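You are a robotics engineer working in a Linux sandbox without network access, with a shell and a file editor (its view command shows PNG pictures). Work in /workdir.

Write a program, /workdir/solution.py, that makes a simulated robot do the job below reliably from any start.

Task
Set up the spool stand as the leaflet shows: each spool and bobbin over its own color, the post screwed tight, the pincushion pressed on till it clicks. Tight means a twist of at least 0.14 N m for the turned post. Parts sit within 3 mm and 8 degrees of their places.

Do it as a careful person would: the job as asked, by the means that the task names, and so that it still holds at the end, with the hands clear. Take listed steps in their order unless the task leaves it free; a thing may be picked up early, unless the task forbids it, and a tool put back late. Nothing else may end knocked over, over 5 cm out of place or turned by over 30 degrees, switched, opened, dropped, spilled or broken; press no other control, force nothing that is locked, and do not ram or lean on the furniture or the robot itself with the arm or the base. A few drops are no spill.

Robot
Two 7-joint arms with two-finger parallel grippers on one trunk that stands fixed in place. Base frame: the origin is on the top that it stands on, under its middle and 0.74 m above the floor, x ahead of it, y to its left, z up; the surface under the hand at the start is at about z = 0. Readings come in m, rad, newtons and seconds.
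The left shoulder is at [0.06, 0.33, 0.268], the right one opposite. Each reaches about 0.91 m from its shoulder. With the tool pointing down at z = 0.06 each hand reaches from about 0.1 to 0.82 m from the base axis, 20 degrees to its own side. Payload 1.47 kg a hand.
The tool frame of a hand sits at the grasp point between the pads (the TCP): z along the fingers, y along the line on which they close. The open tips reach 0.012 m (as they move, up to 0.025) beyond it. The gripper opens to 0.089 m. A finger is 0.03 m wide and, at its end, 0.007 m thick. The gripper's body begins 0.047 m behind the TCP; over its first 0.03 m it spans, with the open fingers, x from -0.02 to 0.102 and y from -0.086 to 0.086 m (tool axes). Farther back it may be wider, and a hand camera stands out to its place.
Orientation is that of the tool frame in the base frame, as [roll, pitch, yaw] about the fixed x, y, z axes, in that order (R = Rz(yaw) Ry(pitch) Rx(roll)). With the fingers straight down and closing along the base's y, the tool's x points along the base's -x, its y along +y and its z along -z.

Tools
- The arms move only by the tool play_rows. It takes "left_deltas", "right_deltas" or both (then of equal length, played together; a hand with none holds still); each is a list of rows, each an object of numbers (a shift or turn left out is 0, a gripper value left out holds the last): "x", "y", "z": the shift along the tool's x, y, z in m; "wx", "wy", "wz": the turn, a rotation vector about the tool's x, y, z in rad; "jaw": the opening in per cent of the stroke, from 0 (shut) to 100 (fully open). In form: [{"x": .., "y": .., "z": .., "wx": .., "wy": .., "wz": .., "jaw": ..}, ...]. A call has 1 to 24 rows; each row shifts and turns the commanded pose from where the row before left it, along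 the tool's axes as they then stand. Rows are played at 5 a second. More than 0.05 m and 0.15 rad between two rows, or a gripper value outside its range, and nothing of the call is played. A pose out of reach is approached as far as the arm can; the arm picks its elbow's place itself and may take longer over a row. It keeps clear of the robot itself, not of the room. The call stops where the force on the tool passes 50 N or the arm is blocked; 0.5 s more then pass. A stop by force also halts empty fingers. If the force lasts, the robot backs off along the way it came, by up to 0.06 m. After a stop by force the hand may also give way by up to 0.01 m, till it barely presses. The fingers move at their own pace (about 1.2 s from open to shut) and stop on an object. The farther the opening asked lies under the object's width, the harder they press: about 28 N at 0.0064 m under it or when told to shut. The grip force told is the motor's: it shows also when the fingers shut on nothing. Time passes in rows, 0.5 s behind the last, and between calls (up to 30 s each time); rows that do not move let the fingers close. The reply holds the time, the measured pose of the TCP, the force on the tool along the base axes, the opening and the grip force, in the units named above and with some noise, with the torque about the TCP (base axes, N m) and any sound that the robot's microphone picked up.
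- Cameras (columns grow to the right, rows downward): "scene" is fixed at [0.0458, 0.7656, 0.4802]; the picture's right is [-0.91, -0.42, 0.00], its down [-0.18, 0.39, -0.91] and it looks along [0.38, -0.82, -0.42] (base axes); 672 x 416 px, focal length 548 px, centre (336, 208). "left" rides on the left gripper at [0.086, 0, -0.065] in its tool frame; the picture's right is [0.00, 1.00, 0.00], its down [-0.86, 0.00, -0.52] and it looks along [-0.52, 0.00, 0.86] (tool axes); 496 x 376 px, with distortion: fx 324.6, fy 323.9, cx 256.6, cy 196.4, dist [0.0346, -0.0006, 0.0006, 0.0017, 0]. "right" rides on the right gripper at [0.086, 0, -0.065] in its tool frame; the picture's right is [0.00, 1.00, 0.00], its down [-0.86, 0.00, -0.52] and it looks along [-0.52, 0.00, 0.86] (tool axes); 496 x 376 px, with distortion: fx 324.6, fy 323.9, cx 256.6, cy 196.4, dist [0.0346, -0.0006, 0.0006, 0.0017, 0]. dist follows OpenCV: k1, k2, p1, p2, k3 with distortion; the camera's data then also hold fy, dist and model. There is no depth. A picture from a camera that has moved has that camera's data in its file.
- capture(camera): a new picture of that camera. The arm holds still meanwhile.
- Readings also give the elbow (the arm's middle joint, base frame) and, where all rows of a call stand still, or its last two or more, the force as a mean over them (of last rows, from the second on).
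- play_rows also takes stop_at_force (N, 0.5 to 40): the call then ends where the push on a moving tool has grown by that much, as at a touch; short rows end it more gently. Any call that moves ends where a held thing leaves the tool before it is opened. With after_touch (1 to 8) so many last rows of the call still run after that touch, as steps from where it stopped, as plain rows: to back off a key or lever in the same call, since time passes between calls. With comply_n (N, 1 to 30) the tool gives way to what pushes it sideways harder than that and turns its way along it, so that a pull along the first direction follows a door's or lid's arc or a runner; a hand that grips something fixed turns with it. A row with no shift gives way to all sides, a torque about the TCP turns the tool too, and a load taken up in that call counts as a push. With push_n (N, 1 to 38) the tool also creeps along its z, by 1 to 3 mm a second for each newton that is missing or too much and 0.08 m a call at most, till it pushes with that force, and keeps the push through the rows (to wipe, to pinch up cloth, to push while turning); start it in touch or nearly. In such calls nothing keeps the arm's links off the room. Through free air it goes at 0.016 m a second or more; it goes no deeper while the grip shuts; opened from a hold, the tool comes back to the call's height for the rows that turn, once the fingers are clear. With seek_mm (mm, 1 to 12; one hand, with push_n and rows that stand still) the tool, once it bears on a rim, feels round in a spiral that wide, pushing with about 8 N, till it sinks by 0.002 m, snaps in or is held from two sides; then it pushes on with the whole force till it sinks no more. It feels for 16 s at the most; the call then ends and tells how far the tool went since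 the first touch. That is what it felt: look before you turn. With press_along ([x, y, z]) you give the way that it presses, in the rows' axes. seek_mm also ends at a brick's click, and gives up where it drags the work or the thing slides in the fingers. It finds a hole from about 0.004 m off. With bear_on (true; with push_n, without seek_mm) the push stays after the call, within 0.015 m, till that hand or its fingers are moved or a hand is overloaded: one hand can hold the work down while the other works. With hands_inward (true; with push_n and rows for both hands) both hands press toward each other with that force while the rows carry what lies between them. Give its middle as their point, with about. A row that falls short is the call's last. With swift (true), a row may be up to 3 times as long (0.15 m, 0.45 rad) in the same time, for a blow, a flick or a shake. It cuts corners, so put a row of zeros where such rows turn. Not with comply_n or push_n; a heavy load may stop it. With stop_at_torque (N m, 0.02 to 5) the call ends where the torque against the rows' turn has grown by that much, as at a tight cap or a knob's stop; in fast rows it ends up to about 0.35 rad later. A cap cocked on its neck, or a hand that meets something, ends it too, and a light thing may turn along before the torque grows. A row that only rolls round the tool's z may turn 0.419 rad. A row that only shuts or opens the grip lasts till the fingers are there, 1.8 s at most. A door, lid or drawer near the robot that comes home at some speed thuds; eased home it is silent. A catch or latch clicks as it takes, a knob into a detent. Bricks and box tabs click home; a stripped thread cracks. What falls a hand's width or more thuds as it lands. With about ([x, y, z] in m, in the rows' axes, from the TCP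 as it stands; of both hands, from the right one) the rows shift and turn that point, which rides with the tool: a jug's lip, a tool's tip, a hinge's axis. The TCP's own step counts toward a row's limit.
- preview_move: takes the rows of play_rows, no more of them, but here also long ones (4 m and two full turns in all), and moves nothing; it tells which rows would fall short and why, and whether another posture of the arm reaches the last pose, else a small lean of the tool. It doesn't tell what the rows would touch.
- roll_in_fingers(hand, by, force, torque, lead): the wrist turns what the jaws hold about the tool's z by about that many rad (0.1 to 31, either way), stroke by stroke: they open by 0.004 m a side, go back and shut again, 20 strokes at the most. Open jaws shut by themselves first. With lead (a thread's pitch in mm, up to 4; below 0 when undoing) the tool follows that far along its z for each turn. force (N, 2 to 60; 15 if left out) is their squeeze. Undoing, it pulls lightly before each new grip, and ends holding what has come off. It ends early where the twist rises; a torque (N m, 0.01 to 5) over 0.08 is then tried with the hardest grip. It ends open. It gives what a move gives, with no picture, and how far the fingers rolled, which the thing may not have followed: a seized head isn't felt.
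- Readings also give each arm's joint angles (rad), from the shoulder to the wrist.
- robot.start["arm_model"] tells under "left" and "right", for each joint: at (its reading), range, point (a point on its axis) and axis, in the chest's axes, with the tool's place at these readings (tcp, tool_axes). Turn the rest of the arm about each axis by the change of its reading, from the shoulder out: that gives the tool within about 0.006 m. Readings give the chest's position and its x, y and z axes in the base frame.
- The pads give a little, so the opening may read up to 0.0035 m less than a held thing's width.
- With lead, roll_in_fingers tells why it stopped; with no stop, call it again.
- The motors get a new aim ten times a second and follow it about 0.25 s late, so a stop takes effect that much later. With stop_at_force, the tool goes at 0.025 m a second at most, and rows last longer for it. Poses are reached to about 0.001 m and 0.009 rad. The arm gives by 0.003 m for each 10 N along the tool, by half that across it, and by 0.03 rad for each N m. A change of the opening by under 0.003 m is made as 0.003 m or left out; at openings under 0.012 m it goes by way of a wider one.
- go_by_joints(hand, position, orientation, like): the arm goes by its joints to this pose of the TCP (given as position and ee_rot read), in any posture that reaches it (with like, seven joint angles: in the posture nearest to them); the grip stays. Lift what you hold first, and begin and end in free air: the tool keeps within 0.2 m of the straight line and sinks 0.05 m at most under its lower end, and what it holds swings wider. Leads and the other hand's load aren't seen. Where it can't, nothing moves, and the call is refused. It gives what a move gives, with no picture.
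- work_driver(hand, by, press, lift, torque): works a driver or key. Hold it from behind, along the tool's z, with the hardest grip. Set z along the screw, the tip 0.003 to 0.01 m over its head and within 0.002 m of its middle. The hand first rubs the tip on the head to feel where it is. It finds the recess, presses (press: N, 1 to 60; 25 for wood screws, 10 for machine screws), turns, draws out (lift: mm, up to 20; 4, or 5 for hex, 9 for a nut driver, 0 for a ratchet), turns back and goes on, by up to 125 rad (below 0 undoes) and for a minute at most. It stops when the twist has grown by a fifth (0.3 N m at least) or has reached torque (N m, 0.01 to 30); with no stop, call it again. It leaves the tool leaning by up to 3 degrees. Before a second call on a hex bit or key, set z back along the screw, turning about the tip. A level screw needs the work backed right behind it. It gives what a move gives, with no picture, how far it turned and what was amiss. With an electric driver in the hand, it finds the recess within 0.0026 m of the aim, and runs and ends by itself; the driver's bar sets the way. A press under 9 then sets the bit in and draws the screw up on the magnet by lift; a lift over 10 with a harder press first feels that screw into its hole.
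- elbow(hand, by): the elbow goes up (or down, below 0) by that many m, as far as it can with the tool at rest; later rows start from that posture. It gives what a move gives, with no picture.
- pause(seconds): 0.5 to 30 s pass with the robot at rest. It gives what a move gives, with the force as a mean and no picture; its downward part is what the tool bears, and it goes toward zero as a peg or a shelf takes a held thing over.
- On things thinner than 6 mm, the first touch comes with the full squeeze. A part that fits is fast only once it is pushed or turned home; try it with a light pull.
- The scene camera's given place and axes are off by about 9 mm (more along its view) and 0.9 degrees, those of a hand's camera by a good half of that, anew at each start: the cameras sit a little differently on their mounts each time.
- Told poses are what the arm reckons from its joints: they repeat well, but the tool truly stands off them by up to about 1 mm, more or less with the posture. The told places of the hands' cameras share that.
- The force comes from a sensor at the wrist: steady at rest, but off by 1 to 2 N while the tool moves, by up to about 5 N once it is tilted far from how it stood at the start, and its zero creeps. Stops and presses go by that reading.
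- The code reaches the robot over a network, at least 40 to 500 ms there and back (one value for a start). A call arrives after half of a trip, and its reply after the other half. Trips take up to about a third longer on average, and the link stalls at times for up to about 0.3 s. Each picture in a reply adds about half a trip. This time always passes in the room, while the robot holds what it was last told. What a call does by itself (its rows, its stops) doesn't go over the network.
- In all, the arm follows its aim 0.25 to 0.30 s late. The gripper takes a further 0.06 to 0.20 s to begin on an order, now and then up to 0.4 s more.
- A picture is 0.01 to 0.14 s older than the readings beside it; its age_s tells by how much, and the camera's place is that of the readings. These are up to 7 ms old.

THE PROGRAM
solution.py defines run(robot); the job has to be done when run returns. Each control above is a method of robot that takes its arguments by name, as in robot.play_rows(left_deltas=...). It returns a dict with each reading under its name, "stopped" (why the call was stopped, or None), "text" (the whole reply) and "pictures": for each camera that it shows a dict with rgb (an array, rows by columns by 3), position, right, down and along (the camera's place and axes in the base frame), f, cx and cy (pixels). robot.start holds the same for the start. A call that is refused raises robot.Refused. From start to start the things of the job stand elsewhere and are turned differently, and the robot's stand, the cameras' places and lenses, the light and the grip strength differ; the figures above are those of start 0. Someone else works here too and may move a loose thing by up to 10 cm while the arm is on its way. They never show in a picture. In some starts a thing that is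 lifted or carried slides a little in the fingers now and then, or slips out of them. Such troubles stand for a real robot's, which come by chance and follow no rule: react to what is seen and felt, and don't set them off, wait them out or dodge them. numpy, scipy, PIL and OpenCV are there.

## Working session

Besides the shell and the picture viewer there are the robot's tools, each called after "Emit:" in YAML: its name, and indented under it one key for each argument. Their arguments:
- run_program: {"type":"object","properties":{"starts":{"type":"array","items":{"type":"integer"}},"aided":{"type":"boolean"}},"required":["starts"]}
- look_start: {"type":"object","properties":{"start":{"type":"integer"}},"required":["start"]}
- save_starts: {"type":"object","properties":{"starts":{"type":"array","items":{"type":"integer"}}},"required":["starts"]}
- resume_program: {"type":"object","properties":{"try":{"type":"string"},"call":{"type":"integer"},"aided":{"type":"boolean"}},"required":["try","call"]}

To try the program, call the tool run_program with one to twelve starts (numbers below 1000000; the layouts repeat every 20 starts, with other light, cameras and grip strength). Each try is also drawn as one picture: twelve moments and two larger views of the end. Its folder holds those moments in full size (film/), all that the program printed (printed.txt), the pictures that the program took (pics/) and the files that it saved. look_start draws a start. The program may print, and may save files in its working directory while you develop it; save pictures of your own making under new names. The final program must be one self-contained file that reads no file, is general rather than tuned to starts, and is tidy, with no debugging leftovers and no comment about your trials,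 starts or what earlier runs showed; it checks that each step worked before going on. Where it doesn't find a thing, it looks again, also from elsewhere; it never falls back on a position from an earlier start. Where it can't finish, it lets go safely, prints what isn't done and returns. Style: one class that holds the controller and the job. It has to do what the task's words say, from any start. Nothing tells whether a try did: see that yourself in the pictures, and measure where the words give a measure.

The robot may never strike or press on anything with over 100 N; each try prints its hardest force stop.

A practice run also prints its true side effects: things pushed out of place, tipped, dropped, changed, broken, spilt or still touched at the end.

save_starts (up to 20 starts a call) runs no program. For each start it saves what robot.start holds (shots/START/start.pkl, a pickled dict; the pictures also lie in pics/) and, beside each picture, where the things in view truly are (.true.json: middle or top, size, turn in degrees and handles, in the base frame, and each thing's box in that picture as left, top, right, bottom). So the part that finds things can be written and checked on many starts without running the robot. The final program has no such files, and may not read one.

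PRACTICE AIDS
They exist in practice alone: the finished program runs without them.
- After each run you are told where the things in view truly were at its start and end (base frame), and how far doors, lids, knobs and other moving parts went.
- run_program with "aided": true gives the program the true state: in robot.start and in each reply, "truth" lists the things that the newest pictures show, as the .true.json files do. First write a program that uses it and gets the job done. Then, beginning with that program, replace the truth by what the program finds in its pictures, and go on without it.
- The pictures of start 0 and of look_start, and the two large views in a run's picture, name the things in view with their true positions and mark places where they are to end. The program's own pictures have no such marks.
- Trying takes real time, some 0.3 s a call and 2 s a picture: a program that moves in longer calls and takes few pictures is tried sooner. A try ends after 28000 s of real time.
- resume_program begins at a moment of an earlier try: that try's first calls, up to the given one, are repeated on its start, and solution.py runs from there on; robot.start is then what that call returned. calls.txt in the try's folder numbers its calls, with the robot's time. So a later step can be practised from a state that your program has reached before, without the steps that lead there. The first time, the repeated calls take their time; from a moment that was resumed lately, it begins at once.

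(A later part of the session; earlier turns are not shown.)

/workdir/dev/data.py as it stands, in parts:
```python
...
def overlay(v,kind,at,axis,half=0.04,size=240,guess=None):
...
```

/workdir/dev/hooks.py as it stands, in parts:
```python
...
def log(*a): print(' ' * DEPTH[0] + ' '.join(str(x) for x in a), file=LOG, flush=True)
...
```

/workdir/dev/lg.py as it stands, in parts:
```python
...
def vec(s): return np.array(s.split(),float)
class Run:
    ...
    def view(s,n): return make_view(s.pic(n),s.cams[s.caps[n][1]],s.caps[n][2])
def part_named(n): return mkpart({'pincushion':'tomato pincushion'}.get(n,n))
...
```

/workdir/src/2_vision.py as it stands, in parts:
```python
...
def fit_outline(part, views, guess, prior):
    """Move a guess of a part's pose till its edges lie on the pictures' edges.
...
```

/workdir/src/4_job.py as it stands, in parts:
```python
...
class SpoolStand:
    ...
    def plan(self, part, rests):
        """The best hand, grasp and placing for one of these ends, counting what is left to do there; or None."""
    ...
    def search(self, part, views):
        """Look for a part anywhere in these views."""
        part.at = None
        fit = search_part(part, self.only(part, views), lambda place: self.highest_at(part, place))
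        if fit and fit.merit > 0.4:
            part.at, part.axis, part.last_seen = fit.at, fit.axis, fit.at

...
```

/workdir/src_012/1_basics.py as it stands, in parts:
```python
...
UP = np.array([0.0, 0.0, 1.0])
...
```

```bash
cd /workdir && sed -n 385,412p runs/012_start45/log.txt | cut -c1-200; echo ......; sed -n 128,150p runs/012_start49/log.txt | cut -c1-200; echo ......; grep -n -A45 "^> inspect" runs/012_start40/log.txt | head -50 | grep -v "go_b\|capture" | cut -c1-200
```

```text
   fit_base [ 223.  -118.4    0. ] seen 0.20 matched 0.97
   fit_base [ 222.9 -118.4    0. ] seen 0.20 matched 0.97
   base True [ 222.9 -118.4    0. ] 121.09 [-0.1  0.6]
  measure_part [144.4   0.3   5.7] [-0. -0.  1.] merit 0.87 share 0.92 seen [1. 1.] matched [0.7  0.85]
  red bobbin at [144.4   0.3   5.7] tilt 0 az -100 | ERR [-0.6  0.3 -0.3] true tilt 0 (#194)
 > plan red bobbin
  left cost 2.0+0.4 lean 15->15 open 33 hold [12.  0. 22.] [-0.26 -0.   -0.97] drop 0 seat
 > grip left red bobbin
  #195 t594 play l 3  p[145.    0.8 156. ] w88.8 F[-0.2  0.7 -0.2] q[ 1.21 -0.34  0.04  2.6   0.17  0.89 -1.74]   
  #196 t596 play l 1  p[145.    0.7 155.9] w33.2 F[-0.2  0.6 -0.2] q[ 1.21 -0.34  0.04  2.6   0.17  0.89 -1.74]   
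  #197 t600 go_b l   p[138.9  -0.3 145.5] w33.2 F[-0.4  0.1 -0.1] q[ 1.08 -0.27  0.12  2.57  0.35  0.95  1.06]   
  #198 t602 play l 3  p[139.1   0.1  95.7] w33.2 F[ 0.   0.3 -0.3] q[ 1.08 -0.15  0.13  2.62  0.39  0.78  1.  ]   
  #199 capture left
  fit_outline [144.6   0.3   5.5] [-0. -0.  1.] merit 0.86 share 0.85 seen [1. 1. 1.] matched [0.79 0.75 0.65]
  #200 t604 play l 1  p[139.    0.1  85. ] w33.2 F[ 0.1  0.8 -0.7] q[ 1.08 -0.12  0.13  2.63  0.4   0.74  0.99]   
  #201 t610 play l 24 {'stop_at_force': 4.0} p[139.   -0.2  37.8] w33.2 F[-0.3  0.1 -0.4] q[1.09 0.03 0.15 2.65 0.47 0.58 0.92]   
  #202 t612 play l 4 {'stop_at_force': 4.0} p[139.2  -0.3  30.4] w33.2 F[ 0.1  0.4 -0.2] q[1.09 0.06 0.15 2.65 0.48 0.56 0.9 ]   
  #203 t613 play l 1  p[139.3  -0.2  30.5] w20.4 F[ 0.   0.4 -0.1] q[1.09 0.05 0.15 2.65 0.48 0.56 0.9 ]   
  held [11.6 -0.  22.7] [-0.259 -0.    -0.966] red bobbin at [144.6   0.2   5.5] tilt 0 az 88 | ERR [-0.4  0.2 -0.5] true tilt 0 (#199)
 #204 t616 play l 4  p[138.5  -0.9  94.4] w20.4 F[ 0.   0.3 -0.4] q[ 1.07 -0.14  0.15  2.62  0.4   0.78  1.  ]   
 > mount left red bobbin
  #205 t618 play l 2  p[138.5  -0.2 120. ] w0.0 F[-0.4 -0.2 -0.3] q[ 1.12 -0.21  0.09  2.6   0.36  0.86  1.04] stopped in row 2 (left hand): the held thing left the tool; the commanded pose is now the
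  !! mount RuntimeError('it has slipped out of the fingers')
 > recover
 #206 t621 play l 1  p[138.6  -0.3 119.8] w88.3 F[-0.2 -0.2 -0.5] q[ 1.12 -0.21  0.09  2.6   0.36  0.86  1.04]   
 #207 t622 go_b l   p[230.5 -25.  224.9] w88.3 F[-0.5  0.1 -0.8] q[ 1.04 -0.24  0.06  2.3   0.04  1.1   0.82]   
 #208 capture left
 ** red bobbin moved [0.145, 0.0, 0.006] (#199) -> [0.134, -0.011, 0.006] tilt 0
......
  right cost 0.1+0.1 lean  0-> 0 open 39 hold [ 0.   0.  54.8] [ 0.  0. -1.] drop 0 seat
 > grip right post
  #69 t164 play r 1  p[ 348.4 -400.9  145.4] w39.7 F[0.  0.2 0.2] q[-0.11 -0.49 -0.09  2.75 -0.15  0.89 -1.39]   
  #70 t166 go_b r   p[ 345.2 -418.8  169. ] w39.7 F[ 0.  -0.3  0.2] q[-0.25 -0.53 -0.05  2.71 -0.03  0.96  0.05]   
  #71 capture right
  fit_outline [ 344.8 -419.1   49.2] [ 0.01 -0.01  1.  ] merit 0.69 share 0.55 seen [1. 1. 1.] matched [0.64 0.48 0.77]
  #72 t167 play r 1  p[ 344.4 -419.2  159.2] w39.7 F[-0.2  0.  -0.2] q[-0.25 -0.52 -0.06  2.73 -0.04  0.93  0.05]   
  #73 t173 play r 24 {'stop_at_force': 4.0} p[ 345.  -419.5  110.8] w39.7 F[-0.7  0.1  0.2] q[-0.25 -0.4  -0.06  2.8  -0.04  0.74  0.05]   
  #74 t174 play r 4 {'stop_at_force': 4.0} p[ 344.6 -419.6  102.5] w39.7 F[ 0.2 -0.3  0.1] q[-0.24 -0.38 -0.06  2.81 -0.04  0.71  0.05]   
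  #75 t175 play r 1  p[ 344.7 -419.5  103.8] w25.6 F[ 0.1 -0.2  0.1] q[-0.25 -0.38 -0.06  2.81 -0.04  0.71  0.05]   
  held [ 0.  -0.  54.8] [ 0.  0. -1.] post at [ 344.6 -419.5   49. ] tilt 0 az -7 | ERR [ 0.6 -0.5 -1. ] true tilt 0 (#71)
 #76 t177 play r 4  p[ 344.9 -419.2  168.3] w25.6 F[-0.2  0.1 -0.1] q[-0.24 -0.53 -0.06  2.71 -0.04  0.96  0.05]   
 > mount right post
  #77 t178 play r 2  p[ 344.6 -419.3  193.3] w25.6 F[ 0.  -0.9  0. ] q[-0.24 -0.57 -0.06  2.66 -0.04  1.05  0.05]   
  #78 t180 go_b r   p[ 258.9 -117.5  205.2] w20.4 F[-0.4  0.3  0.4] q[ 0.81 -0.61  0.01  2.65  0.01  1.1  -0.24]   
  #79 t180 play r 3  p[ 258.7 -118.5  201.8] w0.0 F[ 0.2 -0.2  0.1] q[ 0.8  -0.61  0.01  2.66  0.    1.09 -0.24] stopped in row 1 (right hand): the held thing left the tool; the commanded pose is now 
  !! mount RuntimeError('it has slipped out of the fingers')
 > recover
 #80 t183 play r 1  p[ 258.9 -118.3  201.8] w88.8 F[-0.2 -0.9  0. ] q[ 0.8  -0.61  0.01  2.66  0.    1.09 -0.24]   
 #81 t184 go_b r   p[325.9 -49.8 223.6] w88.8 F[ 0.  -0.1  0.3] q[ 0.74 -0.25  0.07  2.31  0.02  1.11  0.02]   
 #82 capture right
 ** turned post moved [0.344, -0.419, 0.05] (#71) -> [0.225, -0.065, 0.029] tilt 95
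 #83 t186 go_b r   p[ 326.7 -185.5  222.8] w88.8 F[ 0.1 -0.6  0.5] q[ 0.44 -0.57  0.03  2.57  0.05  1.15  1.23]   
......
597:> inspect
598- #287 t806 play l 1  p[361.3 -16.7 210.3] w88.8 F[ 0.1  0.  -0.1] q[ 0.88 -0.02 -0.02  2.12  0.    1.04  0.07]   
602- > check_base
603-  fit_base [361.4 -16.3   0. ] seen 0.52 matched 0.92
604-  fit_base [361.4 -16.4   0.1] seen 0.53 matched 0.95
605-  base True [361.4 -16.4   0.1] 101.15 [ 0.4 -0.4]
608- > check_base
609-  fit_base [361.2 -16.2  -0.4] seen 0.54 matched 0.92
610-  fit_base [361.2 -16.2  -0.3] seen 0.53 matched 0.92
611-  base True [361.2 -16.2  -0.3] 101.23 [ 0.2 -0.2]
614- > check_base
615-  fit_base [360.7 -16.7  -0.1] seen 0.49 matched 0.79
616-  fit_base [360.7 -16.7  -0. ] seen 0.47 matched 0.83
617-  base True [360.7 -16.7  -0. ] 100.86 [-0.3 -0.7]
618- > sits post
619-  fit_outline [360.9 -16.5  65.9] [-0.  0.  1.] merit 0.56 share 0.44 seen [0.45 0.44 0.55] matched [0.62 0.66 0.44]
620-  True
621- > sits red spool
622-  fit_outline [352.1  28.6  37.5] [0. 0. 1.] merit 0.51 share 0.46 seen [0.86 0.84 0.86] matched [0.41 0.43 0.53]
623-  True
624- > sits yellow spool
625-  fit_outline [326.  -47.   38.1] [-0. -0.  1.] merit 0.54 share 0.50 seen [0.69 0.86 0.86] matched [0.35 0.57 0.5 ]
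626-  True
627- > sits blue spool
628-  fit_outline [404.3 -31.9  36.7] [-0.  0.  1.] merit 0.49 share 0.37 seen [0.83 0.86 0.37] matched [0.46 0.45 0.54]
629-  False
630- > sits red bobbin
631-  fit_outline [352.3  28.3  66.7] [ 0. -0.  1.] merit 0.84 share 0.82 seen [1. 1. 1.] matched [0.85 0.65 0.66]
632-  True
633- > sits yellow bobbin
634-  fit_outline [326.3 -46.7  66.7] [0. 0. 1.] merit 0.74 share 0.90 seen [0.98 1.   1.  ] matched [0.56 0.58 0.62]
635-  True
636- > sits blue bobbin
637-  fit_outline [404.2 -31.7  67. ] [0. 0. 1.] merit 0.91 share 0.73 seen [1.   1.   0.23] matched [0.79 0.89 0.92]
638-  True
639- > sits pincushion
640-  fit_outline [360.9 -16.6 131.2] [0. 0. 1.] merit 0.79 share 0.75 seen [1. 1. 1.] matched [0.53 0.77 0.74]
641-  True
642-> install blue spool
--
655:> inspect
```

```bash
cd /workdir && for r in runs/012_start{40,41,42,44,45,47,48,49,50,51}; do echo $r; grep -h "roll \|pause" $r/log.txt | sed -e 's/p\[.*q\[[^]]*\]//' | cut -c1-260; grep -h "seek_mm" $r/log.txt | sed -e 's/q\[[^]]*\]//' | cut -c1-220; done 2>&1 | head -90
```

```text
runs/012_start40
   #83 t280 roll r  {'by': 25, 'force': 20, 'torque': 0.2, 'lead': 1.0}   ['fingers rolled: 18.5'] 
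   #84 t326 roll r  {'by': 25, 'force': 20, 'torque': 0.2, 'lead': 1.0}  the twist at the wrist rose to the torque asked for ['fingers rolled: 6.336'] 
    #86 pause torque [-0.03, 0.04, 0.01] [0.02, 0.04, 0.01]
    #88 pause torque [-0.02, 0.02, 0.0] [0.0, -0.03, 0.24]
   #280 t795 play l 3 {'push_n': 5, 'press_along': [-0.0, 0.0, 1.0], 'seek_mm': 4} p[361.5 -16.8 147.3] w51.2 F[0.3 0.6 0.8]  stopped in row 3 (left hand): it sank and bears again, or is held from two sides; the commande
runs/012_start41
   #84 t253 roll r  {'by': 25, 'force': 20, 'torque': 0.2, 'lead': 1.0}   ['fingers rolled: 18.85'] 
   #85 t289 roll r  {'by': 25, 'force': 20, 'torque': 0.2, 'lead': 1.0}  the twist at the wrist rose to the torque asked for ['fingers rolled: 5.376'] 
    #87 pause torque [-0.02, -0.02, 0.01] [0.06, -0.03, -0.01]
    #89 pause torque [-0.01, -0.02, 0.02] [0.04, -0.03, 0.22]
runs/012_start42
   #84 t276 roll r  {'by': 25, 'force': 20, 'torque': 0.2, 'lead': 1.0}   ['fingers rolled: 18.5'] 
   #85 t312 roll r  {'by': 25, 'force': 20, 'torque': 0.2, 'lead': 1.0}  the twist at the wrist rose to the torque asked for ['fingers rolled: 6.074'] 
    #87 pause torque [0.04, 0.14, 0.01] [0.03, 0.03, 0.01]
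    #89 pause torque [0.05, 0.14, 0.01] [0.04, 0.0, 0.22]
runs/012_start44
   #90 t291 roll r  {'by': 25, 'force': 20, 'torque': 0.2, 'lead': 1.0}   ['fingers rolled: 18.5'] 
   #91 t336 roll r  {'by': 25, 'force': 20, 'torque': 0.2, 'lead': 1.0}  the twist at the wrist rose to the torque asked for ['fingers rolled: 6.754'] 
    #93 pause torque [-0.01, -0.06, 0.0] [0.0, 0.02, 0.0]
    #95 pause torque [0.0, -0.04, 0.0] [0.01, 0.0, 0.23]
runs/012_start45
   #88 t282 roll r  {'by': 25, 'force': 20, 'torque': 0.2, 'lead': 1.0}   ['fingers rolled: 18.85'] 
   #89 t319 roll r  {'by': 25, 'force': 20, 'torque': 0.2, 'lead': 1.0}  the twist at the wrist rose to the torque asked for ['fingers rolled: 5.376'] 
    #91 pause torque [-0.09, -0.05, 0.0] [0.13, -0.01, -0.01]
    #93 pause torque [-0.09, -0.05, 0.01] [0.13, 0.01, 0.24]
   #154 t498 play l 3 {'push_n': 5, 'press_along': [0.61, 0.0, 0.79], 'seek_mm': 4} p[ 209.8 -175.1   58.2] w30.0 F[-0.5  0.1  3.8]   ['the left tool went since the first touch: [0.0019, -0.0035, -0.062]'] 
   #380 t1028 play r 3 {'push_n': 5, 'press_along': [-0.0, 0.0, 1.0], 'seek_mm': 4} p[ 224.5 -121.6  149.9] w49.6 F[-1.8  2.1 -0.7]  stopped in row 3 (right hand): it sank and bears again, or is held from two sides; the 
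runs/012_start47
   #91 t281 roll r  {'by': 25, 'force': 20, 'torque': 0.2, 'lead': 1.0}   ['fingers rolled: 17.977'] 
   #92 t328 roll r  {'by': 25, 'force': 20, 'torque': 0.2, 'lead': 1.0}  the twist at the wrist rose to the torque asked for ['fingers rolled: 6.737'] 
    #94 pause torque [0.05, 0.0, 0.01] [-0.09, -0.07, -0.03]
    #96 pause torque [0.03, -0.07, 0.01] [-0.11, -0.13, 0.22]
   #285 t784 play r 3 {'push_n': 5, 'press_along': [-0.0, -0.0, 1.0], 'seek_mm': 4} p[262.   40.1 147.5] w51.1 F[-0.1 -2.4  2.8]   ['the right tool went since the first touch: [-0.0007, 0.0006, 0.0001]'] 
runs/012_start48
   #97 t305 roll r  {'by': 25, 'force': 20, 'torque': 0.2, 'lead': 1.0}   ['fingers rolled: 18.326'] 
   #98 t341 roll r  {'by': 25, 'force': 20, 'torque': 0.2, 'lead': 1.0}  the twist at the wrist rose to the torque asked for ['fingers rolled: 6.091'] 
    #100 pause torque [0.0, 0.01, 0.0] [-0.03, 0.01, -0.04]
    #102 pause torque [-0.04, 0.03, -0.01] [-0.02, -0.02, 0.23]
runs/012_start49
   #159 t382 roll l  {'by': 25, 'force': 20, 'torque': 0.2, 'lead': 1.0}   ['fingers rolled: 18.675'] 
   #160 t417 roll l  {'by': 25, 'force': 20, 'torque': 0.2, 'lead': 1.0}  the twist at the wrist rose to the torque asked for ['fingers rolled: 5.934'] 
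    #162 pause torque [0.03, 0.02, 0.02] [-0.01, 0.05, -0.01]
    #164 pause torque [0.01, 0.0, 0.26] [0.02, 0.07, -0.02]
   #384 t857 play l 3 {'push_n': 5, 'press_along': [-0.0, -0.0, 1.0], 'seek_mm': 4} p[ 257.9 -118.   146.9] w50.0 F[-0.6  0.6  2. ]  stopped in row 3 (left hand): it sank and bears again, or is held from two sides; the c
runs/012_start50
   #85 t284 roll r  {'by': 25, 'force': 20, 'torque': 0.2, 'lead': 1.0}   ['fingers rolled: 18.5'] 
   #86 t331 roll r  {'by': 25, 'force': 20, 'torque': 0.2, 'lead': 1.0}  the twist at the wrist rose to the torque asked for ['fingers rolled: 7.173'] 
    #88 pause torque [-0.06, 0.02, -0.01] [0.02, 0.06, 0.03]
    #90 pause torque [-0.03, 0.01, -0.01] [0.08, 0.07, 0.21]
runs/012_start51
   #89 t270 roll r  {'by': 25, 'force': 20, 'torque': 0.2, 'lead': 1.0}   ['fingers rolled: 18.85'] 
   #90 t306 roll r  {'by': 25, 'force': 20, 'torque': 0.2, 'lead': 1.0}  the twist at the wrist rose to the torque asked for ['fingers rolled: 5.411'] 
    #92 pause torque [-0.03, -0.03, -0.01] [0.04, -0.07, 0.0]
    #94 pause torque [-0.05, 0.0, 0.0] [-0.03, -0.05, 0.33]
```

```bash
cd /workdir && for r in runs/012_start{40,42,45,47,49}; do echo $r; awk '/> mount .* pincushion/{f=1} f{print} /> release/{f=0}' $r/log.txt | grep -v "fit_base\|capture\|go_b" | sed -e 's/q\[[^]]*\]//; s/the commanded.*//; s/.press_along[^]]*\]//' | cut -c1-200 | tail -22; done
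```

```text
runs/012_start40
 > mount left pincushion
  #273 t780 play l 2  p[360.9 -15.8 177.2] w51.2 F[ 0.   0.4 -0.5]    
  > check_hold left
   fit_held [-0.4 -0.3 16.3] [-0. -0. -1.] merit 0.44 share 0.70 seen [0.59] matched [0.48]
   held [-0.4 -0.3 16.3] [-0. -0. -1.] pincushion at [360.8 -15.3 160.9] tilt 0 az 45 | ERR [-0.2  0.7 -1.1] true tilt 0 (#274)
  > check_base
   base True [361.  -17.   -0.1] 101.07 [ 0. -1.]
  #275 t782 play l 1  p[360.9 -17.8 177. ] w51.2 F[-0.2  0.3 -0.3]    
  > thread_on left pincushion
   #276 t786 play l 16 {'stop_at_force': 3.0} p[361.4 -17.2 155. ] w51.2 F[0.3 1.2 0.3]  stopped in row 14 (left hand): the force on the tool changed by as much as was asked; 
   #277 t788 play l 5 {'stop_at_force': 3.0} p[361.4 -17.3 155.1] w51.2 F[0.3 1.3 0.5]  stopped in row 3 (left hand): the force on the tool changed by as much as was asked; 
   #278 t790 play l 3 {'push_n': 5, } p[361.7 -17.3 154.6] w51.2 F[-0.5  3.4  6. ]    
   #279 t791 play l 1  p[360.7 -17.3 155.4] w51.2 F[1.1 1.6 0. ]    
   #280 t795 play l 3 {'push_n': 5, , 'seek_mm': 4} p[361.5 -16.8 147.3] w51.2 F[0.3 0.6 0.8]  stopped in row 3 (left hand): it sank and bears again, or is held from two sides; 
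  > press_on left
   #281 t797 play l 8 {'push_n': 24, } p[362.8 -17.9 146.2] w51.2 F[-7.3  8.7 23.4]   ['heard: snap'] 
   #282 t798 play l 1  p[362.  -16.8 146.2] w51.2 F[-1.2  2.1  3.3]    
  > release left
runs/012_start42
 > mount right pincushion
  #259 t721 play r 2  p[323.6 -76.6 178.2] w50.8 F[-0.6 -0.5 -0.3]    
  > check_hold right
   fit_held [ 0.1  0.  18.5] [-0.  0. -1.] merit 0.48 share 0.63 seen [0.81] matched [0.49]
   held [ 0.1  0.  18.5] [-0.  0. -1.] pincushion at [323.7 -76.6 159.7] tilt 0 az 107 | ERR [-0.3 -0.6 -2.3] true tilt 0 (#260)
  > check_base
   base True [322.7 -76.2   0.2] 126.62 [-0.3 -0.2]
  #261 t724 play r 1  p[322.2 -76.5 179.1] w50.8 F[-0.1 -0.1 -0.1]    
  > thread_on right pincushion
   #262 t728 play r 16 {'stop_at_force': 3.0} p[322.7 -76.2 154.6] w50.8 F[-0.6 -0.7  0.4]  stopped in row 15 (right hand): the force on the tool changed by as much as was asked; 
   #263 t729 play r 4 {'stop_at_force': 3.0} p[322.8 -76.3 154.3] w50.8 F[-0.7 -0.9 -0.2]  stopped in row 3 (right hand): the force on the tool changed by as much as was asked; 
  > press_on right
   #264 t732 play r 8 {'push_n': 24, } p[323.7 -75.2 146.7] w50.8 F[-8.4 -8.2 24.9]   ['heard: snap'] 
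   #265 t733 play r 1  p[322.9 -76.7 146.2] w50.8 F[-0.5 -1.3 -2.1]    
  > release right
runs/012_start45
 > mount right pincushion
  #371 t1007 play r 2  p[ 354.3 -396.7  129.4] w50.0 F[-0.2 -1.4 -1.3]    
  #373 t1011 play r 2  p[ 222.5 -119.3  177.5] w49.6 F[ 0.2 -1.4 -1.1]    
  > check_hold right
   fit_held [-0.  -0.2 15.9] [-0. -0. -1.] merit 0.54 share 0.61 seen [0.73] matched [0.6]
   held [-0.  -0.2 15.9] [-0. -0. -1.] pincushion at [ 222.3 -119.1  161.6] tilt 0 az -97 | ERR [-0.7 -0.1  0.6] true tilt 2 (#374)
  > check_base
   base True [ 223.6 -118.8    0.3] 121.23 [0.6 0.2]
  #375 t1014 play r 1  p[ 224.2 -118.6  177.8] w49.6 F[-0.1 -1.4 -1.4]    
  > thread_on right pincushion
   #376 t1017 play r 16 {'stop_at_force': 3.0} p[ 223.9 -118.9  156.5] w49.6 F[-0.5 -2.5 -0.7]  stopped in row 12 (right hand): the force on the tool changed by as much as was asked; 
   #377 t1019 play r 6 {'stop_at_force': 3.0} p[ 223.9 -119.   156.4] w49.6 F[-0.7 -2.4 -0.3]  stopped in row 3 (right hand): the force on the tool changed by as much as was asked; 
   #378 t1020 play r 3 {'push_n': 5, } p[ 223.7 -119.2  153.8] w49.6 F[-0.3 -1.2 -1.4]    
   #379 t1022 play r 1  p[ 223.8 -119.2  153.1] w49.6 F[-0.7 -2.4 -1.5]    
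   #380 t1028 play r 3 {'push_n': 5, , 'seek_mm': 4} p[ 224.5 -121.6  149.9] w49.6 F[-1.8  2.1 -0.7]  stopped in row 3 (right hand): it sank and bears again, or is held from two sides; 
  > press_on right
   #381 t1031 play r 8 {'push_n': 24, } p[ 224.3 -119.1  147. ] w49.6 F[-11.6  -2.1  22.4]   ['heard: snap'] 
   #382 t1032 play r 1  p[ 225.2 -121.   147.6] w49.6 F[-2.4  2.1  0.6]    
  > release right
runs/012_start47
 > mount right pincushion
  #278 t757 play r 2  p[263.8  38.2 177. ] w51.1 F[-1.3  0.6 -0.1]    
  > check_hold right
   fit_held [ 0.2  0.1 14.5] [-0.  0. -1.] merit 0.56 share 0.69 seen [0.72] matched [0.61]
   held [ 0.2  0.1 14.5] [-0.  0. -1.] pincushion at [264.   38.4 162.5] tilt 0 az 156 | ERR [-0.   0.4  1.5] true tilt 0 (#279)
  > check_base
   base True [262.7  39.3  -0.1] 15.12 [0.7 0.3]
  #280 t759 play r 1  p[262.   38.8 175.6] w51.1 F[-1.   0.9 -0.1]    
  > thread_on right pincushion
   #281 t762 play r 16 {'stop_at_force': 3.0} p[262.9  39.3 154.9] w51.1 F[-2.2  0.3 -0.1]  stopped in row 12 (right hand): the force on the tool changed by as much as was asked; 
   #282 t764 play r 6 {'stop_at_force': 3.0} p[263.2  39.6 155.2] w51.1 F[-1.6  0.4  0.3]  stopped in row 3 (right hand): the force on the tool changed by as much as was asked; 
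   #283 t765 play r 3 {'push_n': 5, } p[262.8  39.2 151.2] w51.1 F[-1.7  0.4 -0.6]    
   #284 t766 play r 1  p[262.7  39.  151. ] w51.1 F[-1.4  0.6 -0.5]    
   #285 t784 play r 3 {'push_n': 5, , 'seek_mm': 4} p[262.   40.1 147.5] w51.1 F[-0.1 -2.4  2.8]   ['the right tool went since the first touch: [-0.0007, 0.0006, 0.0001]'] 
   #286 t785 play r 1  p[261.9  40.1 147.7] w51.1 F[ 0.  -2.   1.2]    
  > press_on right
   #287 t788 play r 8 {'push_n': 24, } p[263.6  43.3 146.8] w51.1 F[-4.8 -8.1 24.4]   ['heard: snap'] 
   #288 t789 play r 1  p[262.7  40.4 146.1] w51.1 F[-0.3 -2.9  0.8]    
  > release right
runs/012_start49
 > mount left pincushion
  > check_hold left
   fit_held [ 0.3 -0.  15. ] [ 0.  0. -1.] merit 0.47 share 0.64 seen [0.67] matched [0.52]
   held [ 0.3 -0.  15. ] [ 0.  0. -1.] pincushion at [ 258.9 -117.5  162.4] tilt 0 az 112 | ERR [-0.1  0.5  0.4] true tilt 0 (#378)
  > check_base
   base True [ 258.8 -117.7    0. ] 40.11 [0.8 0.3]
  #379 t842 play l 1  p[ 258.8 -117.3  176. ] w50.0 F[-0.3 -0.1  0.4]    
  > thread_on left pincushion
   #380 t845 play l 16 {'stop_at_force': 3.0} p[ 258.3 -117.8  154.2] w50.0 F[-1.2  0.2  1. ]  stopped in row 13 (left hand): the force on the tool changed by as much as was asked; 
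   #381 t847 play l 5 {'stop_at_force': 3.0} p[ 258.2 -117.8  154.1] w50.0 F[-1.1  0.4  1.1]  stopped in row 3 (left hand): the force on the tool changed by as much as was asked; 
   #382 t848 play l 3 {'push_n': 5, } p[ 258.3 -117.5  151.6] w50.0 F[-0.9  0.   0.1]    
   #383 t849 play l 1  p[ 258.3 -117.5  151.9] w50.0 F[-1.   0.2  0.2]    
   #384 t857 play l 3 {'push_n': 5, , 'seek_mm': 4} p[ 257.9 -118.   146.9] w50.0 F[-0.6  0.6  2. ]  stopped in row 3 (left hand): it sank and bears again, or is held from two sides; 
  > press_on left
   #385 t860 play l 8 {'push_n': 24, } p[ 258.3 -118.7  145.5] w50.0 F[-6.  12.6 24.4]   ['heard: snap'] 
   #386 t860 play l 1  p[ 258.  -118.3  145.5] w50.0 F[-1.7  2.3  2.5]    
  > release left
```

```bash
cd /workdir && cat > dev/sum.py <<'EOF'
import sys,glob,re
import numpy as np
for r in sorted(glob.glob(sys.argv[1])):
    L=open(r+'/log.txt').read().split('\n'); print(r); plan=''; held=''; base=''
    for i,l in enumerate(L):
        m=re.search(r'(left|right) cost (.*)',l)
        if m: plan=m.group(1)[0]+' '+re.sub(r'\s+',' ',re.sub(r'\] \[[^\]]*\]',']',m.group(2)))
        if 'held [' in l and 'fit_held' in L[i-1]:
            held=re.sub(r'\s+',' ',re.search(r'held (\[[^\]]*\])',l).group(1)+' m'+re.search(r'merit ([-\d.]+)',L[i-1]).group(1)+' '+(l[l.index('ERR'):l.rindex('(')] if 'ERR' in l else ''))
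        m=re.search(r'> thread_on \w+ (.*)',l)
        if m:
            j=i+1; s=''
            while L[j].startswith('   #') or L[j].startswith('    #'):
                s+='S' if 'seek' in L[j] else 'P' if 'push_n' in L[j] else 'x' if 'stopped' in L[j] else '.'; j+=1
            print('  ',m.group(1).ljust(13),s.ljust(9),plan.ljust(72),held)
        if '> set_down' in l: print('  ',l.split(None,3)[3].ljust(13),'down'.ljust(9),plan)
        if '!!' in l: print('  ',l.strip())
EOF
python dev/sum.py 'runs/012_start[45][0124-9]' | cut -c1-190
```

```text
runs/012_start40
   post          down      r 2.8+0.4 lean 26->68 open 39 hold [28.6 0. 7.2] drop 0 rest [ 368. -168. 57.5] 0
   post          x         r 0.1+0.0 lean 0-> 0 open 39 hold [ 0. 0. 54.8] drop 0 seat              [-0.3 -0.4 52.5] m0.45 ERR [-0.5 0.2 -1.2] true tilt 0 
   red spool     .x        l 1.6+0.4 lean 60->30 open 43 hold [-3. 0. 21.7] drop 0 seat             [-4.7 -0.4 20. ] m0.44 ERR [0.4 0.1 1.1] true tilt 179 
   yellow spool  xx..      l 0.1+0.2 lean 7-> 8 open 43 hold [-0. 0. 21.7] drop 0 seat              [-1.5 -0.6 22.5] m0.36 ERR [ 0.8 -0.9 0.7] true tilt 0 
   blue spool    .xxx      r 1.9+0.3 lean 60->30 open 43 hold [-3. 0. 21.7] drop 0 seat             [-4.6 -0.1 18.4] m0.33 ERR [-0.2 0. 3. ] true tilt 180 
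   red bobbin    xxP..     l 1.8+0.4 lean 36-> 0 open 33 hold [12. 0. 22.] drop 0 seat              [12.7 -0.3 22.7] m0.63 ERR [-0.5 0.6 -1.6] true tilt 2 
   yellow bobbin x         r 1.6+0.4 lean 0-> 0 open 33 hold [-0. 0. 22.] drop 0 seat               [ 0. -0.3 21.3] m0.70 ERR [-0.5 0.4 -0.3] true tilt 0 
   blue bobbin   .         r 1.7+1.1 lean 4->30 open 33 hold [12. 0. 20.5] drop 3 seat              [10.7 -0.2 18.8] m0.50 ERR [0.4 0.5 0. ] true tilt 2 
   pincushion    xxP.S     l 0.2+0.1 lean 0-> 0 open 64 hold [ 0. 0. 16.4] drop 0 seat              [-0.4 -0.3 16.3] m0.44 ERR [-0.2 0.7 -1.1] true tilt 0 
runs/012_start41
   post          down      r 3.0+0.1 lean 62->30 open 39 hold [-20.1 0. -9.3] drop 0 rest [ 344. -192. 49.5] 0
   post          x         r 0.1+0.1 lean 0-> 0 open 39 hold [ 0. 0. 54.8] drop 0 seat              [-0.3 -0.6 55.4] m0.45 ERR [ 0.1 0.6 -2. ] true tilt 0 
   red spool     xxxx      r 2.2+0.3 lean 37->52 open 43 hold [ 3. 0. 23.2] drop 0 seat             [ 0. -0.2 19.7] m0.48 ERR [0.2 1.2 1.5] true tilt 180 
   yellow spool  xx.       l 0.1+0.2 lean 8-> 8 open 43 hold [-0. 0. 21.7] drop 0 seat              [-1.2 -0.1 23.5] m0.46 ERR [-0.1 0.7 -1. ] true tilt 0 
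   blue spool    .x.       l 0.1+0.2 lean 8-> 8 open 43 hold [-0. 0. 21.7] drop 0 seat              [-1.2 -0. 23.4] m0.40 ERR [-0.8 0.4 -1.9] true tilt 0 
   red bobbin    .         l 1.8+0.4 lean 8-> 8 open 33 hold [12. 0. 22.] drop 0 seat               [11.2 -0. 25. ] m0.39 ERR [-0.5 -0.1 -2.4] true tilt 0 
   yellow bobbin xx.       l 1.6+0.5 lean 0-> 0 open 33 hold [-0. 0. 22.] drop 0 seat               [-0.3 -0. 22.6] m0.46 ERR [ 0.7 1. -2.5] true tilt 0 
   blue bobbin   down      l 1.2+0.1 lean 45-> 7 open 33 hold [-9. 0. 20.5] drop 0 rest [356. 240. 10.9] 38
   blue bobbin   .         l 1.3+0.4 lean 0-> 0 open 33 hold [ 3. 0. 22.] drop 0 seat               [ 2.9 -0.1 22.6] m0.57 ERR [-0.3 0. -1.6] true tilt 0 
   pincushion    .         l 0.2+0.1 lean 0-> 0 open 64 hold [ 0. 0. 16.4] drop 0 seat              [ 0.1 -0.1 18.2] m0.49 ERR [-0.3 0.5 -2.9] true tilt 0 
runs/012_start42
   post          down      r 2.9+0.1 lean 62->38 open 39 hold [-23.9 0. -5.3] drop 0 rest [ 356. -372. 49.5] 0
   post          x         r 0.1+0.0 lean 0-> 0 open 39 hold [ 0. 0. 54.8] drop 0 seat              [ 0.2 0.1 56.8] m0.45 ERR [ 0.1 -0.8 -3.9] true tilt 0 
   red spool     ..        l 0.1+0.2 lean 7-> 8 open 43 hold [-0. 0. 21.7] drop 0 seat              [ 0.7 0.6 24.9] m0.50 ERR [-0.9 -0.8 -0.9] true tilt 0 
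   yellow spool  ..        l 1.6+0.3 lean 60->30 open 43 hold [-3. 0. 21.7] drop 0 seat             [-1.3 0.3 24.4] m0.26 ERR [-1. -1. -4.2] true tilt 0 
   blue spool    .x.       l 0.1+0.2 lean 7-> 8 open 43 hold [-0. 0. 21.7] drop 0 seat              [-1.5 0.4 23.9] m0.40 ERR [-0.5 -1.2 -1.3] true tilt 0 
   red bobbin    .         l 1.6+0.4 lean 34-> 0 open 33 hold [12. 0. 20.5] drop 0 seat             [11.7 0.8 22.1] m0.63 ERR [-0.3 -1.7 -1.2] true tilt 2 
   yellow bobbin x         r 1.3+0.4 lean 0-> 0 open 33 hold [-0. 0. 22.] drop 0 seat               [-0.6 0.2 22.1] m0.70 ERR [-0. -0.5 -1.5] true tilt 0 
   blue bobbin   xx.       r 2.1+0.5 lean 9->45 open 33 hold [12. 0. 22.] drop 0 seat               [13.5 0.1 23.4] m0.66 ERR [ 0.6 -0.1 -0.5] true tilt 0 
   pincushion    xx        r 0.2+0.1 lean 0-> 0 open 64 hold [ 0. 0. 16.4] drop 0 seat              [ 0.1 0. 18.5] m0.48 ERR [-0.3 -0.6 -2.3] true tilt 0 
runs/012_start44
   post          down      l 3.7+0.7 lean 23->68 open 39 hold [28.6 0. 8.7] drop 0 rest [ 332. -144. 57.5] 0
   post          x         r 0.1+0.0 lean 0-> 0 open 39 hold [ 0. 0. 54.8] drop 0 seat              [-0.3 -0.1 53.3] m0.41 ERR [-1.4 0. -1.7] true tilt 0 
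   red spool     .xx       l 0.1+0.2 lean 7-> 8 open 43 hold [-0. 0. 21.7] drop 0 seat              [ 0.9 0.6 23.5] m0.59 ERR [-0.5 0.1 -0.6] true tilt 0 
   yellow spool  .x.       l 0.1+0.2 lean 7-> 8 open 43 hold [-0. 0. 21.7] drop 0 seat              [-1.2 0.3 23.7] m0.49 ERR [-0.8 -0.2 0.2] true tilt 0 
   blue spool    xxx.      l 1.7+0.2 lean 60->30 open 43 hold [-3. 0. 21.7] drop 0 seat             [-3.5 0.3 21.1] m0.51 ERR [-0.2 -0.8 1.6] true tilt 179 
   red bobbin    x         l 1.4+0.4 lean 0-> 0 open 33 hold [-0. 0. 22.] drop 0 seat               [-0.1 0.5 21.9] m0.75 ERR [-0.3 -0.1 -1.7] true tilt 0 
   yellow bobbin x         l 1.5+0.4 lean 0-> 0 open 33 hold [-0. 0. 22.] drop 0 seat               [ 0.2 0.5 20.9] m0.74 ERR [-0.7 -0.6 -0.7] true tilt 0 
   blue bobbin   xxP..     l 1.5+0.5 lean 0-> 0 open 33 hold [-0. 0. 22.] drop 0 seat               [-0.1 0.5 21.1] m0.73 ERR [ 0.1 -1. -0.6] true tilt 0 
   !! grip RuntimeError("it isn't seen where it was")
   pincushion    down      r 1.5+0.2 lean 53->32 open 64 hold [-1.2 0. 9.8] drop 0 rest [ 368. -336. 26.2] 95
   pincushion    down      r 1.2+0.0 lean 47->30 open 64 hold [ 3. 0. 17.1] drop 0 rest [ 368. -312. 24.] 0
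   pincushion    xx        r 0.2+0.1 lean 0-> 0 open 64 hold [ 0. 0. 16.4] drop 0 seat              [-0.1 -0.1 17. ] m0.44 ERR [-0.9 0.1 -1.3] true tilt 0 
runs/012_start45
   post          down      r 3.6+0.4 lean 22->68 open 39 hold [28.6 0. 8.7] drop 0 rest [ 356. -360. 49.5] 0
   post          xx        r 0.1+0.1 lean 0-> 0 open 39 hold [ 0. 0. 54.8] drop 0 seat              [-0.5 -0.4 53.4] m0.45 ERR [-0. 0.3 0. ] true tilt 0 
   red spool     .x        r 1.8+0.2 lean 60->30 open 43 hold [-3. 0. 21.7] drop 0 seat             [-2.9 -0. 21.7] m0.47 ERR [-0.5 0. 0.3] true tilt 179 
   yellow spool  xxP.S.    l 1.6+1.0 lean 52->38 open 43 hold [-0. 0. 21.7] drop 0 seat             [ 0. 0.3 20.6] m0.48 ERR [ 3.4 -4.7 2. ] true tilt 180 
   blue spool    x.        l 0.1+0.2 lean 8-> 8 open 43 hold [-0. 0. 21.7] drop 0 seat              [-1.2 -0.1 23.6] m0.47 ERR [-1.2 0.1 -1.5] true tilt 0 
   !! mount RuntimeError('it has slipped out of the fingers')
   red bobbin    .         l 2.2+0.7 lean 15->15 open 33 hold [12. 0. 22.] drop 0 seat              [12.5 0.1 23.2] m0.72 ERR [-0.2 0.5 -2.1] true tilt 0 
   yellow bobbin xx.       l 1.5+0.5 lean 0-> 0 open 33 hold [-0. 0. 22.] drop 0 seat               [-0.1 -0. 21.9] m0.59 ERR [-0.3 -0.2 -2.5] true tilt 0 
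   blue bobbin   .         l 1.4+0.5 lean 0-> 0 open 33 hold [-0. 0. 22.] drop 0 seat               [-0.6 0.1 22. ] m0.66 ERR [-0.2 0.4 -1.8] true tilt 0 
   !! grip RuntimeError("it isn't seen where it was")
   !! grip RuntimeError("it isn't seen where it was")
   pincushion    down      r 1.5+0.4 lean 38->47 open 64 hold [2.3 0. 7.2] drop 0 rest [ 344. -420. 26.2] 95
   pincushion    down      r 1.5+0.1 lean 32->45 open 64 hold [ 4.2 0. 16.2] drop 0 rest [ 356. -396. 24.] 0
   pincushion    xxP.S     r 0.2+0.2 lean 0-> 0 open 64 hold [ 0. 0. 16.4] drop 0 seat              [-0. -0.2 15.9] m0.54 ERR [-0.7 -0.1 0.6] true tilt 2 
runs/012_start46
   post          down      l 2.7+0.9 lean 24->68 open 39 hold [28.6 0. 7.2] drop 0 rest [ 296. -276. 57.5] 0
   !! measure RuntimeError("the left arm can't be put out of the way")
   !! measure RuntimeError("the left arm can't be put out of the way")
   !! measure RuntimeError("the left arm can't be put out of the way")
   !! measure RuntimeError("the left arm can't be put out of the way")
   !! measure RuntimeError("the left arm can't be put out of the way")
   !! measure RuntimeError("the left arm can't be put out of the way")
   !! measure RuntimeError("the left arm can't be put out of the way")
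   !! measure RuntimeError("the left arm can't be put out of the way")
   !! measure RuntimeError('no place to look from can be reached')
   !! measure RuntimeError('no place to look from can be reached')
   !! measure RuntimeError('no place to look from can be reached')
   !! measure RuntimeError('no place to look from can be reached')
   !! measure RuntimeError('no place to look from can be reached')
   !! measure RuntimeError('no place to look from can be reached')
   !! measure RuntimeError('no place to look from can be reached')
   !! measure RuntimeError('no place to look from can be reached')
   !! measure RuntimeError('no place to look from can be reached')
   !! measure RuntimeError('no place to look from can be reached')
   !! measure RuntimeError('no place to look from can be reached')
   !! measure RuntimeError('no place to look from can be reached')
   !! measure RuntimeError('no place to look from can be reached')
   !! measure RuntimeError('no place to look from can be reached')
   !! measure RuntimeError('no place to look from can be reached')
   !! measure RuntimeError('no place to look from can be reached')
   !! measure RuntimeError('no place to look from can be reached')
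   !! measure RuntimeError('no place to look from can be reached')
   !! measure RuntimeError('no place to look from can be reached')
   !! measure RuntimeError('no place to look from can be reached')
   !! measure RuntimeError('no place to look from can be reached')
   !! measure RuntimeError('no place to look from can be reached')
   !! measure RuntimeError('no place to look from can be reached')
   !! measure RuntimeError('no place to look from can be reached')
   !! measure RuntimeError('no place to look from can be reached')
   !! measure RuntimeError('no place to look from can be reached')
   !! measure RuntimeError('no place to look from can be reached')
   !! inspect RuntimeError("the left arm can't be put out of the way")
runs/012_start47
   post          down      r 2.8+0.4 lean 31->68 open 39 hold [28.6 0. 7.2] drop 0 rest [ 356. -264. 49.5] 0
   post          xx        r 0.1+0.0 lean 0-> 0 open 39 hold [ 0. 0. 54.8] drop 0 seat              [-0.4 0.2 53.3] m0.55 ERR [ 0.8 0.2 -0. ] true tilt 0 
   red spool     .xxxx     l 0.1+0.2 lean 8-> 8 open 43 hold [-0. 0. 21.7] drop 0 seat              [-1. -0. 21.6] m0.47 ERR [ 0.8 -0.6 0.9] true tilt 0 
   yellow spool  .x        l 0.1+0.3 lean 0-> 0 open 43 hold [-0. 0. 21.7] drop 0 seat              [-0.1 -0. 18.8] m0.38 ERR [ 0.9 -1. 1.4] true tilt 0 
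   blue spool    .x        r 2.0+0.7 lean 45->45 open 43 hold [-0. 0. 21.7] drop 0 seat             [-1.6 0.1 19.4] m0.60 ERR [-0. 0.2 1.9] true tilt 180 
   red bobbin    x         r 1.6+0.4 lean 0-> 0 open 33 hold [-0. 0. 22.] drop 0 seat               [ 0.1 0.1 20.3] m0.76 ERR [0.7 0.1 0.3] true tilt 0 
   yellow bobbin x         r 1.4+0.5 lean 8-> 8 open 33 hold [-6. 0. 22.] drop 0 seat               [-5.3 0. 21.6] m0.75 ERR [-0.3 -0.3 0.5] true tilt 0 
   blue bobbin   x         l 2.8+0.5 lean 28-> 8 open 33 hold [ 6. 0. 23.5] drop 0 seat             [ 5.9 -0.3 22.9] m0.72 ERR [-0.1 -0.4 0.6] true tilt 1 
   pincushion    xxP.S.    r 0.2+0.1 lean 0-> 0 open 64 hold [ 0. 0. 16.4] drop 0 seat              [ 0.2 0.1 14.5] m0.56 ERR [-0. 0.4 1.5] true tilt 0 
runs/012_start48
   post          down      r 4.6+0.5 lean 22->68 open 39 hold [28.6 0. 7.2] drop 0 rest [ 356. -408. 49.5] 0
   post          x         r 0.1+0.1 lean 0-> 0 open 39 hold [ 0. 0. 54.8] drop 0 seat              [-0.1 -0.1 55.7] m0.41 ERR [-0.6 0.2 -2.3] true tilt 0 
   red spool     .x        l 0.1+0.2 lean 7-> 8 open 43 hold [-0. 0. 21.7] drop 0 seat              [ 1.3 0.2 22.6] m0.51 ERR [ 0.6 -0.7 0.1] true tilt 1 
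   !! grip RuntimeError("the fingers didn't shut on it")
   yellow spool  .xx       l 0.1+0.2 lean 8-> 8 open 43 hold [-0. 0. 21.7] drop 0 seat              [-1.1 0.3 22.3] m0.46 ERR [ 0.2 -0.1 -0.1] true tilt 0 
   blue spool    .x        l 0.1+0.3 lean 8-> 8 open 43 hold [-0. 0. 21.7] drop 0 seat              [-1. 0.2 22.7] m0.52 ERR [0.2 0.1 1. ] true tilt 0 
   red bobbin    x         r 1.3+0.5 lean 0-> 0 open 33 hold [-0. 0. 22.] drop 0 seat               [-0.2 0. 21.1] m0.70 ERR [ 0.2 0.7 -0.8] true tilt 0 
   yellow bobbin down      l 1.1+0.1 lean 45-> 7 open 33 hold [-9. 0. 20.5] drop 0 rest [272. 108. 18.9] 38
   yellow bobbin x         l 1.3+0.5 lean 0-> 0 open 33 hold [-0. 0. 22.] drop 0 seat               [-0.1 0.2 20.5] m0.69 ERR [0.3 0.2 0.2] true tilt 180 
   blue bobbin   .         l 1.4+0.5 lean 8-> 8 open 33 hold [-6. 0. 22.] drop 0 seat               [-4.9 0.2 23. ] m0.65 ERR [-0.3 -0.2 -0.1] true tilt 0 
   pincushion    down      r 2.4+0.6 lean 22->60 open 64 hold [-2.2 0. 14.9] drop 0 rest [260. 48. 32.] 0
   pincushion    x         l 0.2+0.1 lean 0-> 0 open 64 hold [ 0. 0. 16.4] drop 0 seat              [-0.2 0.4 14.9] m0.51 ERR [ 0.4 -0.2 1.1] true tilt 0 
runs/012_start49
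   post          down      r 2.8+0.1 lean 53->38 open 39 hold [-23.9 0. -5.3] drop 0 rest [ 344. -420. 49.5] 0
   !! mount RuntimeError('it has slipped out of the fingers')
   post          down      l 1.2+0.1 lean 9->15 open 39 hold [-36.1 0. 29.2] drop 0 rest [464. 180. 13.] 90
   post          down      l 2.5+0.4 lean 24->68 open 39 hold [28.6 0. 7.2] drop 0 rest [464. 180. 49.5] 0
   post          xx        l 0.1+0.1 lean 0-> 0 open 39 hold [ 0. 0. 54.8] drop 0 seat              [ 0.2 0.2 51.1] m0.49 ERR [ 1. -1.5 2.5] true tilt 0 
   red spool     xxxx      l 0.1+0.2 lean 7-> 8 open 43 hold [-0. 0. 21.7] drop 0 seat              [-1.2 0.2 22.6] m0.49 ERR [ 0.9 -0.3 0.4] true tilt 0 
   yellow spool  .x        l 0.1+0.3 lean 7-> 8 open 43 hold [-0. 0. 21.7] drop 0 seat              [-1.1 -0. 22.2] m0.45 ERR [ 0.3 -0.4 0.9] true tilt 0 
   blue spool    .xxx      l 0.1+0.2 lean 8-> 8 open 43 hold [-0. 0. 21.7] drop 0 seat              [-1.4 -0.1 22.1] m0.44 ERR [ 0.1 -0.5 1. ] true tilt 0 
   red bobbin    down      l 1.2+0.1 lean 15->37 open 33 hold [ 3. 0. 22.] drop 0 rest [320. 36. 18.9] 38
   red bobbin    x         l 1.3+0.5 lean 0-> 0 open 33 hold [-0. 0. 22.] drop 0 seat               [-0.1 0. 20.1] m0.65 ERR [0.4 0.1 0.9] true tilt 0 
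   yellow bobbin x         l 1.2+0.4 lean 0-> 0 open 33 hold [-3. 0. 22.] drop 0 seat               [-2.9 -0. 20.8] m0.55 ERR [ 1. -0.6 0.5] true tilt 0 
   blue bobbin   x         l 1.3+0.5 lean 0-> 0 open 33 hold [-0. 0. 22.] drop 0 seat               [-0.3 -0. 19.5] m0.58 ERR [-0.3 -0.1 0.4] true tilt 0 
   !! grip RuntimeError("the fingers didn't shut on it")
   pincushion    xxP.S     l 0.4+0.1 lean 0-> 0 open 64 hold [ 0. 0. 16.4] drop 0 seat              [ 0.3 -0. 15. ] m0.47 ERR [-0.1 0.5 0.4] true tilt 0 
runs/012_start50
   post          down      r 2.7+0.4 lean 24->68 open 39 hold [28.6 0. 7.2] drop 0 rest [ 332. -204. 57.5] 0
   post          x         r 0.1+0.0 lean 0-> 0 open 39 hold [ 0. 0. 54.8] drop 0 seat              [-0.3 -0.1 54.4] m0.51 ERR [-0.5 -0.5 -2.7] true tilt 0 
   red spool     .x        l 0.2+0.2 lean 15->15 open 43 hold [-0. 0. 21.7] drop 0 seat             [ 0. -0.4 20.9] m0.47 ERR [ 0.2 -0.6 0.4] true tilt 0 
   yellow spool  .x        l 0.1+0.2 lean 8-> 8 open 43 hold [-0. 0. 21.7] drop 0 seat              [-1.2 -0.3 22. ] m0.50 ERR [ 1. -0.2 0.6] true tilt 0 
   blue spool    .x        l 0.1+0.3 lean 8-> 8 open 43 hold [-0. 0. 21.7] drop 0 seat              [-1.1 -0.3 21.7] m0.45 ERR [-0.5 1.2 1.1] true tilt 0 
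   red bobbin    x         r 2.6+0.4 lean 11->23 open 33 hold [12. 0. 23.5] drop 0 seat             [11.1 -0.1 22.9] m0.65 ERR [0.4 0.6 0.5] true tilt 2 
   yellow bobbin down      l 0.7+0.2 lean 38->14 open 33 hold [ 6. 0. 20.5] drop 0 rest [308. 156. 18.9] 38
   yellow bobbin x         l 1.4+0.4 lean 0-> 0 open 33 hold [-0. 0. 22.] drop 0 seat               [-0. -0.3 20. ] m0.68 ERR [ 0.3 -0.4 0.4] true tilt 180 
   blue bobbin   x         l 3.1+0.7 lean 6->45 open 33 hold [12. 0. 22.] drop 0 seat               [11. -0. 20.6] m0.59 ERR [-0.5 -0.2 -0.3] true tilt 2 
   pincushion    down      l 2.3+0.5 lean 17->68 open 64 hold [-5.5 0. 15.7] drop 0 rest [ 212. -204. 24.] 0
   pincushion    xxP.      l 0.2+0.1 lean 0-> 0 open 64 hold [ 0. 0. 16.4] drop 0 seat              [ 0.1 -0.1 14.6] m0.49 ERR [0.5 0.9 0.8] true tilt 0 
runs/012_start51
   post          down      r 3.5+0.4 lean 41->52 open 33 hold [27.2 0. 1. ] drop 0 rest [ 380. -408. 49.5] 0
   post          x         r 0.1+0.1 lean 0-> 0 open 39 hold [ 0. 0. 54.8] drop 0 seat              [ 0.3 0.7 55.6] m0.48 ERR [ 0.6 -0.6 -2.1] true tilt 0 
   red spool     xxx.      l 0.1+0.3 lean 7-> 8 open 43 hold [-0. 0. 21.7] drop 0 seat              [-1.4 0.6 22.2] m0.49 ERR [-0.1 -0.6 1.4] true tilt 0 
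   yellow spool  xx        l 0.1+0.3 lean 7-> 8 open 43 hold [-0. 0. 21.7] drop 0 seat              [-1.8 0.6 22.8] m0.44 ERR [ 1. -1. 1.2] true tilt 0 
   blue spool    .x        l 0.1+0.3 lean 8-> 8 open 43 hold [-0. 0. 21.7] drop 0 seat              [-2. 0.4 22.1] m0.36 ERR [0.3 0.1 1.3] true tilt 0 
   red bobbin    xx.       l 1.4+0.5 lean 0-> 0 open 33 hold [-0. 0. 22.] drop 0 seat               [-0.6 0.5 20.4] m0.59 ERR [-0.4 -0.9 0.8] true tilt 0 
   yellow bobbin x         l 1.3+0.4 lean 0-> 0 open 33 hold [-0. 0. 22.] drop 0 seat               [ 0.1 0.4 20.5] m0.70 ERR [-0.4 -0.5 0.9] true tilt 0 
   blue bobbin   down      r 2.9+0.1 lean 60-> 8 open 27 hold [-9. 0. 22.] drop 0 rest [284. -24. 18.9] 38
   blue bobbin   xx        l 1.5+0.5 lean 0-> 0 open 33 hold [-0. 0. 22.] drop 0 seat               [ 0.4 0.5 20.4] m0.68 ERR [-0.7 -0.6 0.6] true tilt 180 
   pincushion    down      r 0.3+0.0 lean 15->15 open 64 hold [ 1.6 0. 17.7] drop 0 rest [ 332. -204. 24.] 0
   pincushion    xxP.      r 0.2+0.2 lean 0-> 0 open 64 hold [ 0. 0. 16.4] drop 0 seat              [-0.3 0.5 14.8] m0.47 ERR [ 0.1 -0.5 1.1] true tilt 0 
```

```bash
cd /workdir && cat > dev/o1.py <<'EOF'
exec(open('dev/lg.py').read())
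ims=[]
for r,ns,z in (('40',[65,67],0.0575),('41',[65,67],0.0495),('44',[72,74],0.0575)):
    R=Run('runs/012_start'+r); V=[R.view(n) for n in ns]; p=part_named('post')
    m=[l for l in R.lines if 'measure_part' in l][1]; at=vec(re.search(r'\[([^\]]*)\]',m).group(1))/1e3; at[2]=z
    f=fit_outline(p,V,Record(at=at,axis=UP),lambda a,x:np.append(x[:2]/0.0005,(a[2]-z)/0.00001))
    g=fit_outline(p,V,Record(at=at,axis=UP),lambda a,x:x[:2]/0.0005); print(np.round(f.at*1e3,1),f.merit,np.round(g.at*1e3,1),g.merit)
    ims.append(overlay(V[0],'post',f.at,UP,half=0.05,size=700)[:,150:550])
cv2.imwrite('v/a.png',np.hstack(ims))
EOF
python dev/o1.py
```

```text
[ 366.8 -167.    57.5] 0.6415289223026617 [ 366.9 -167.3   56.4] 0.6959245641411189
[ 344.5 -192.7   49.5] 0.6965494830977669 [ 344.3 -192.5   48.2] 0.7564401407738139
[ 332.9 -142.9   57.5] 0.6743559259681313 [ 332.9 -143.1   56. ] 0.747620752645202
```

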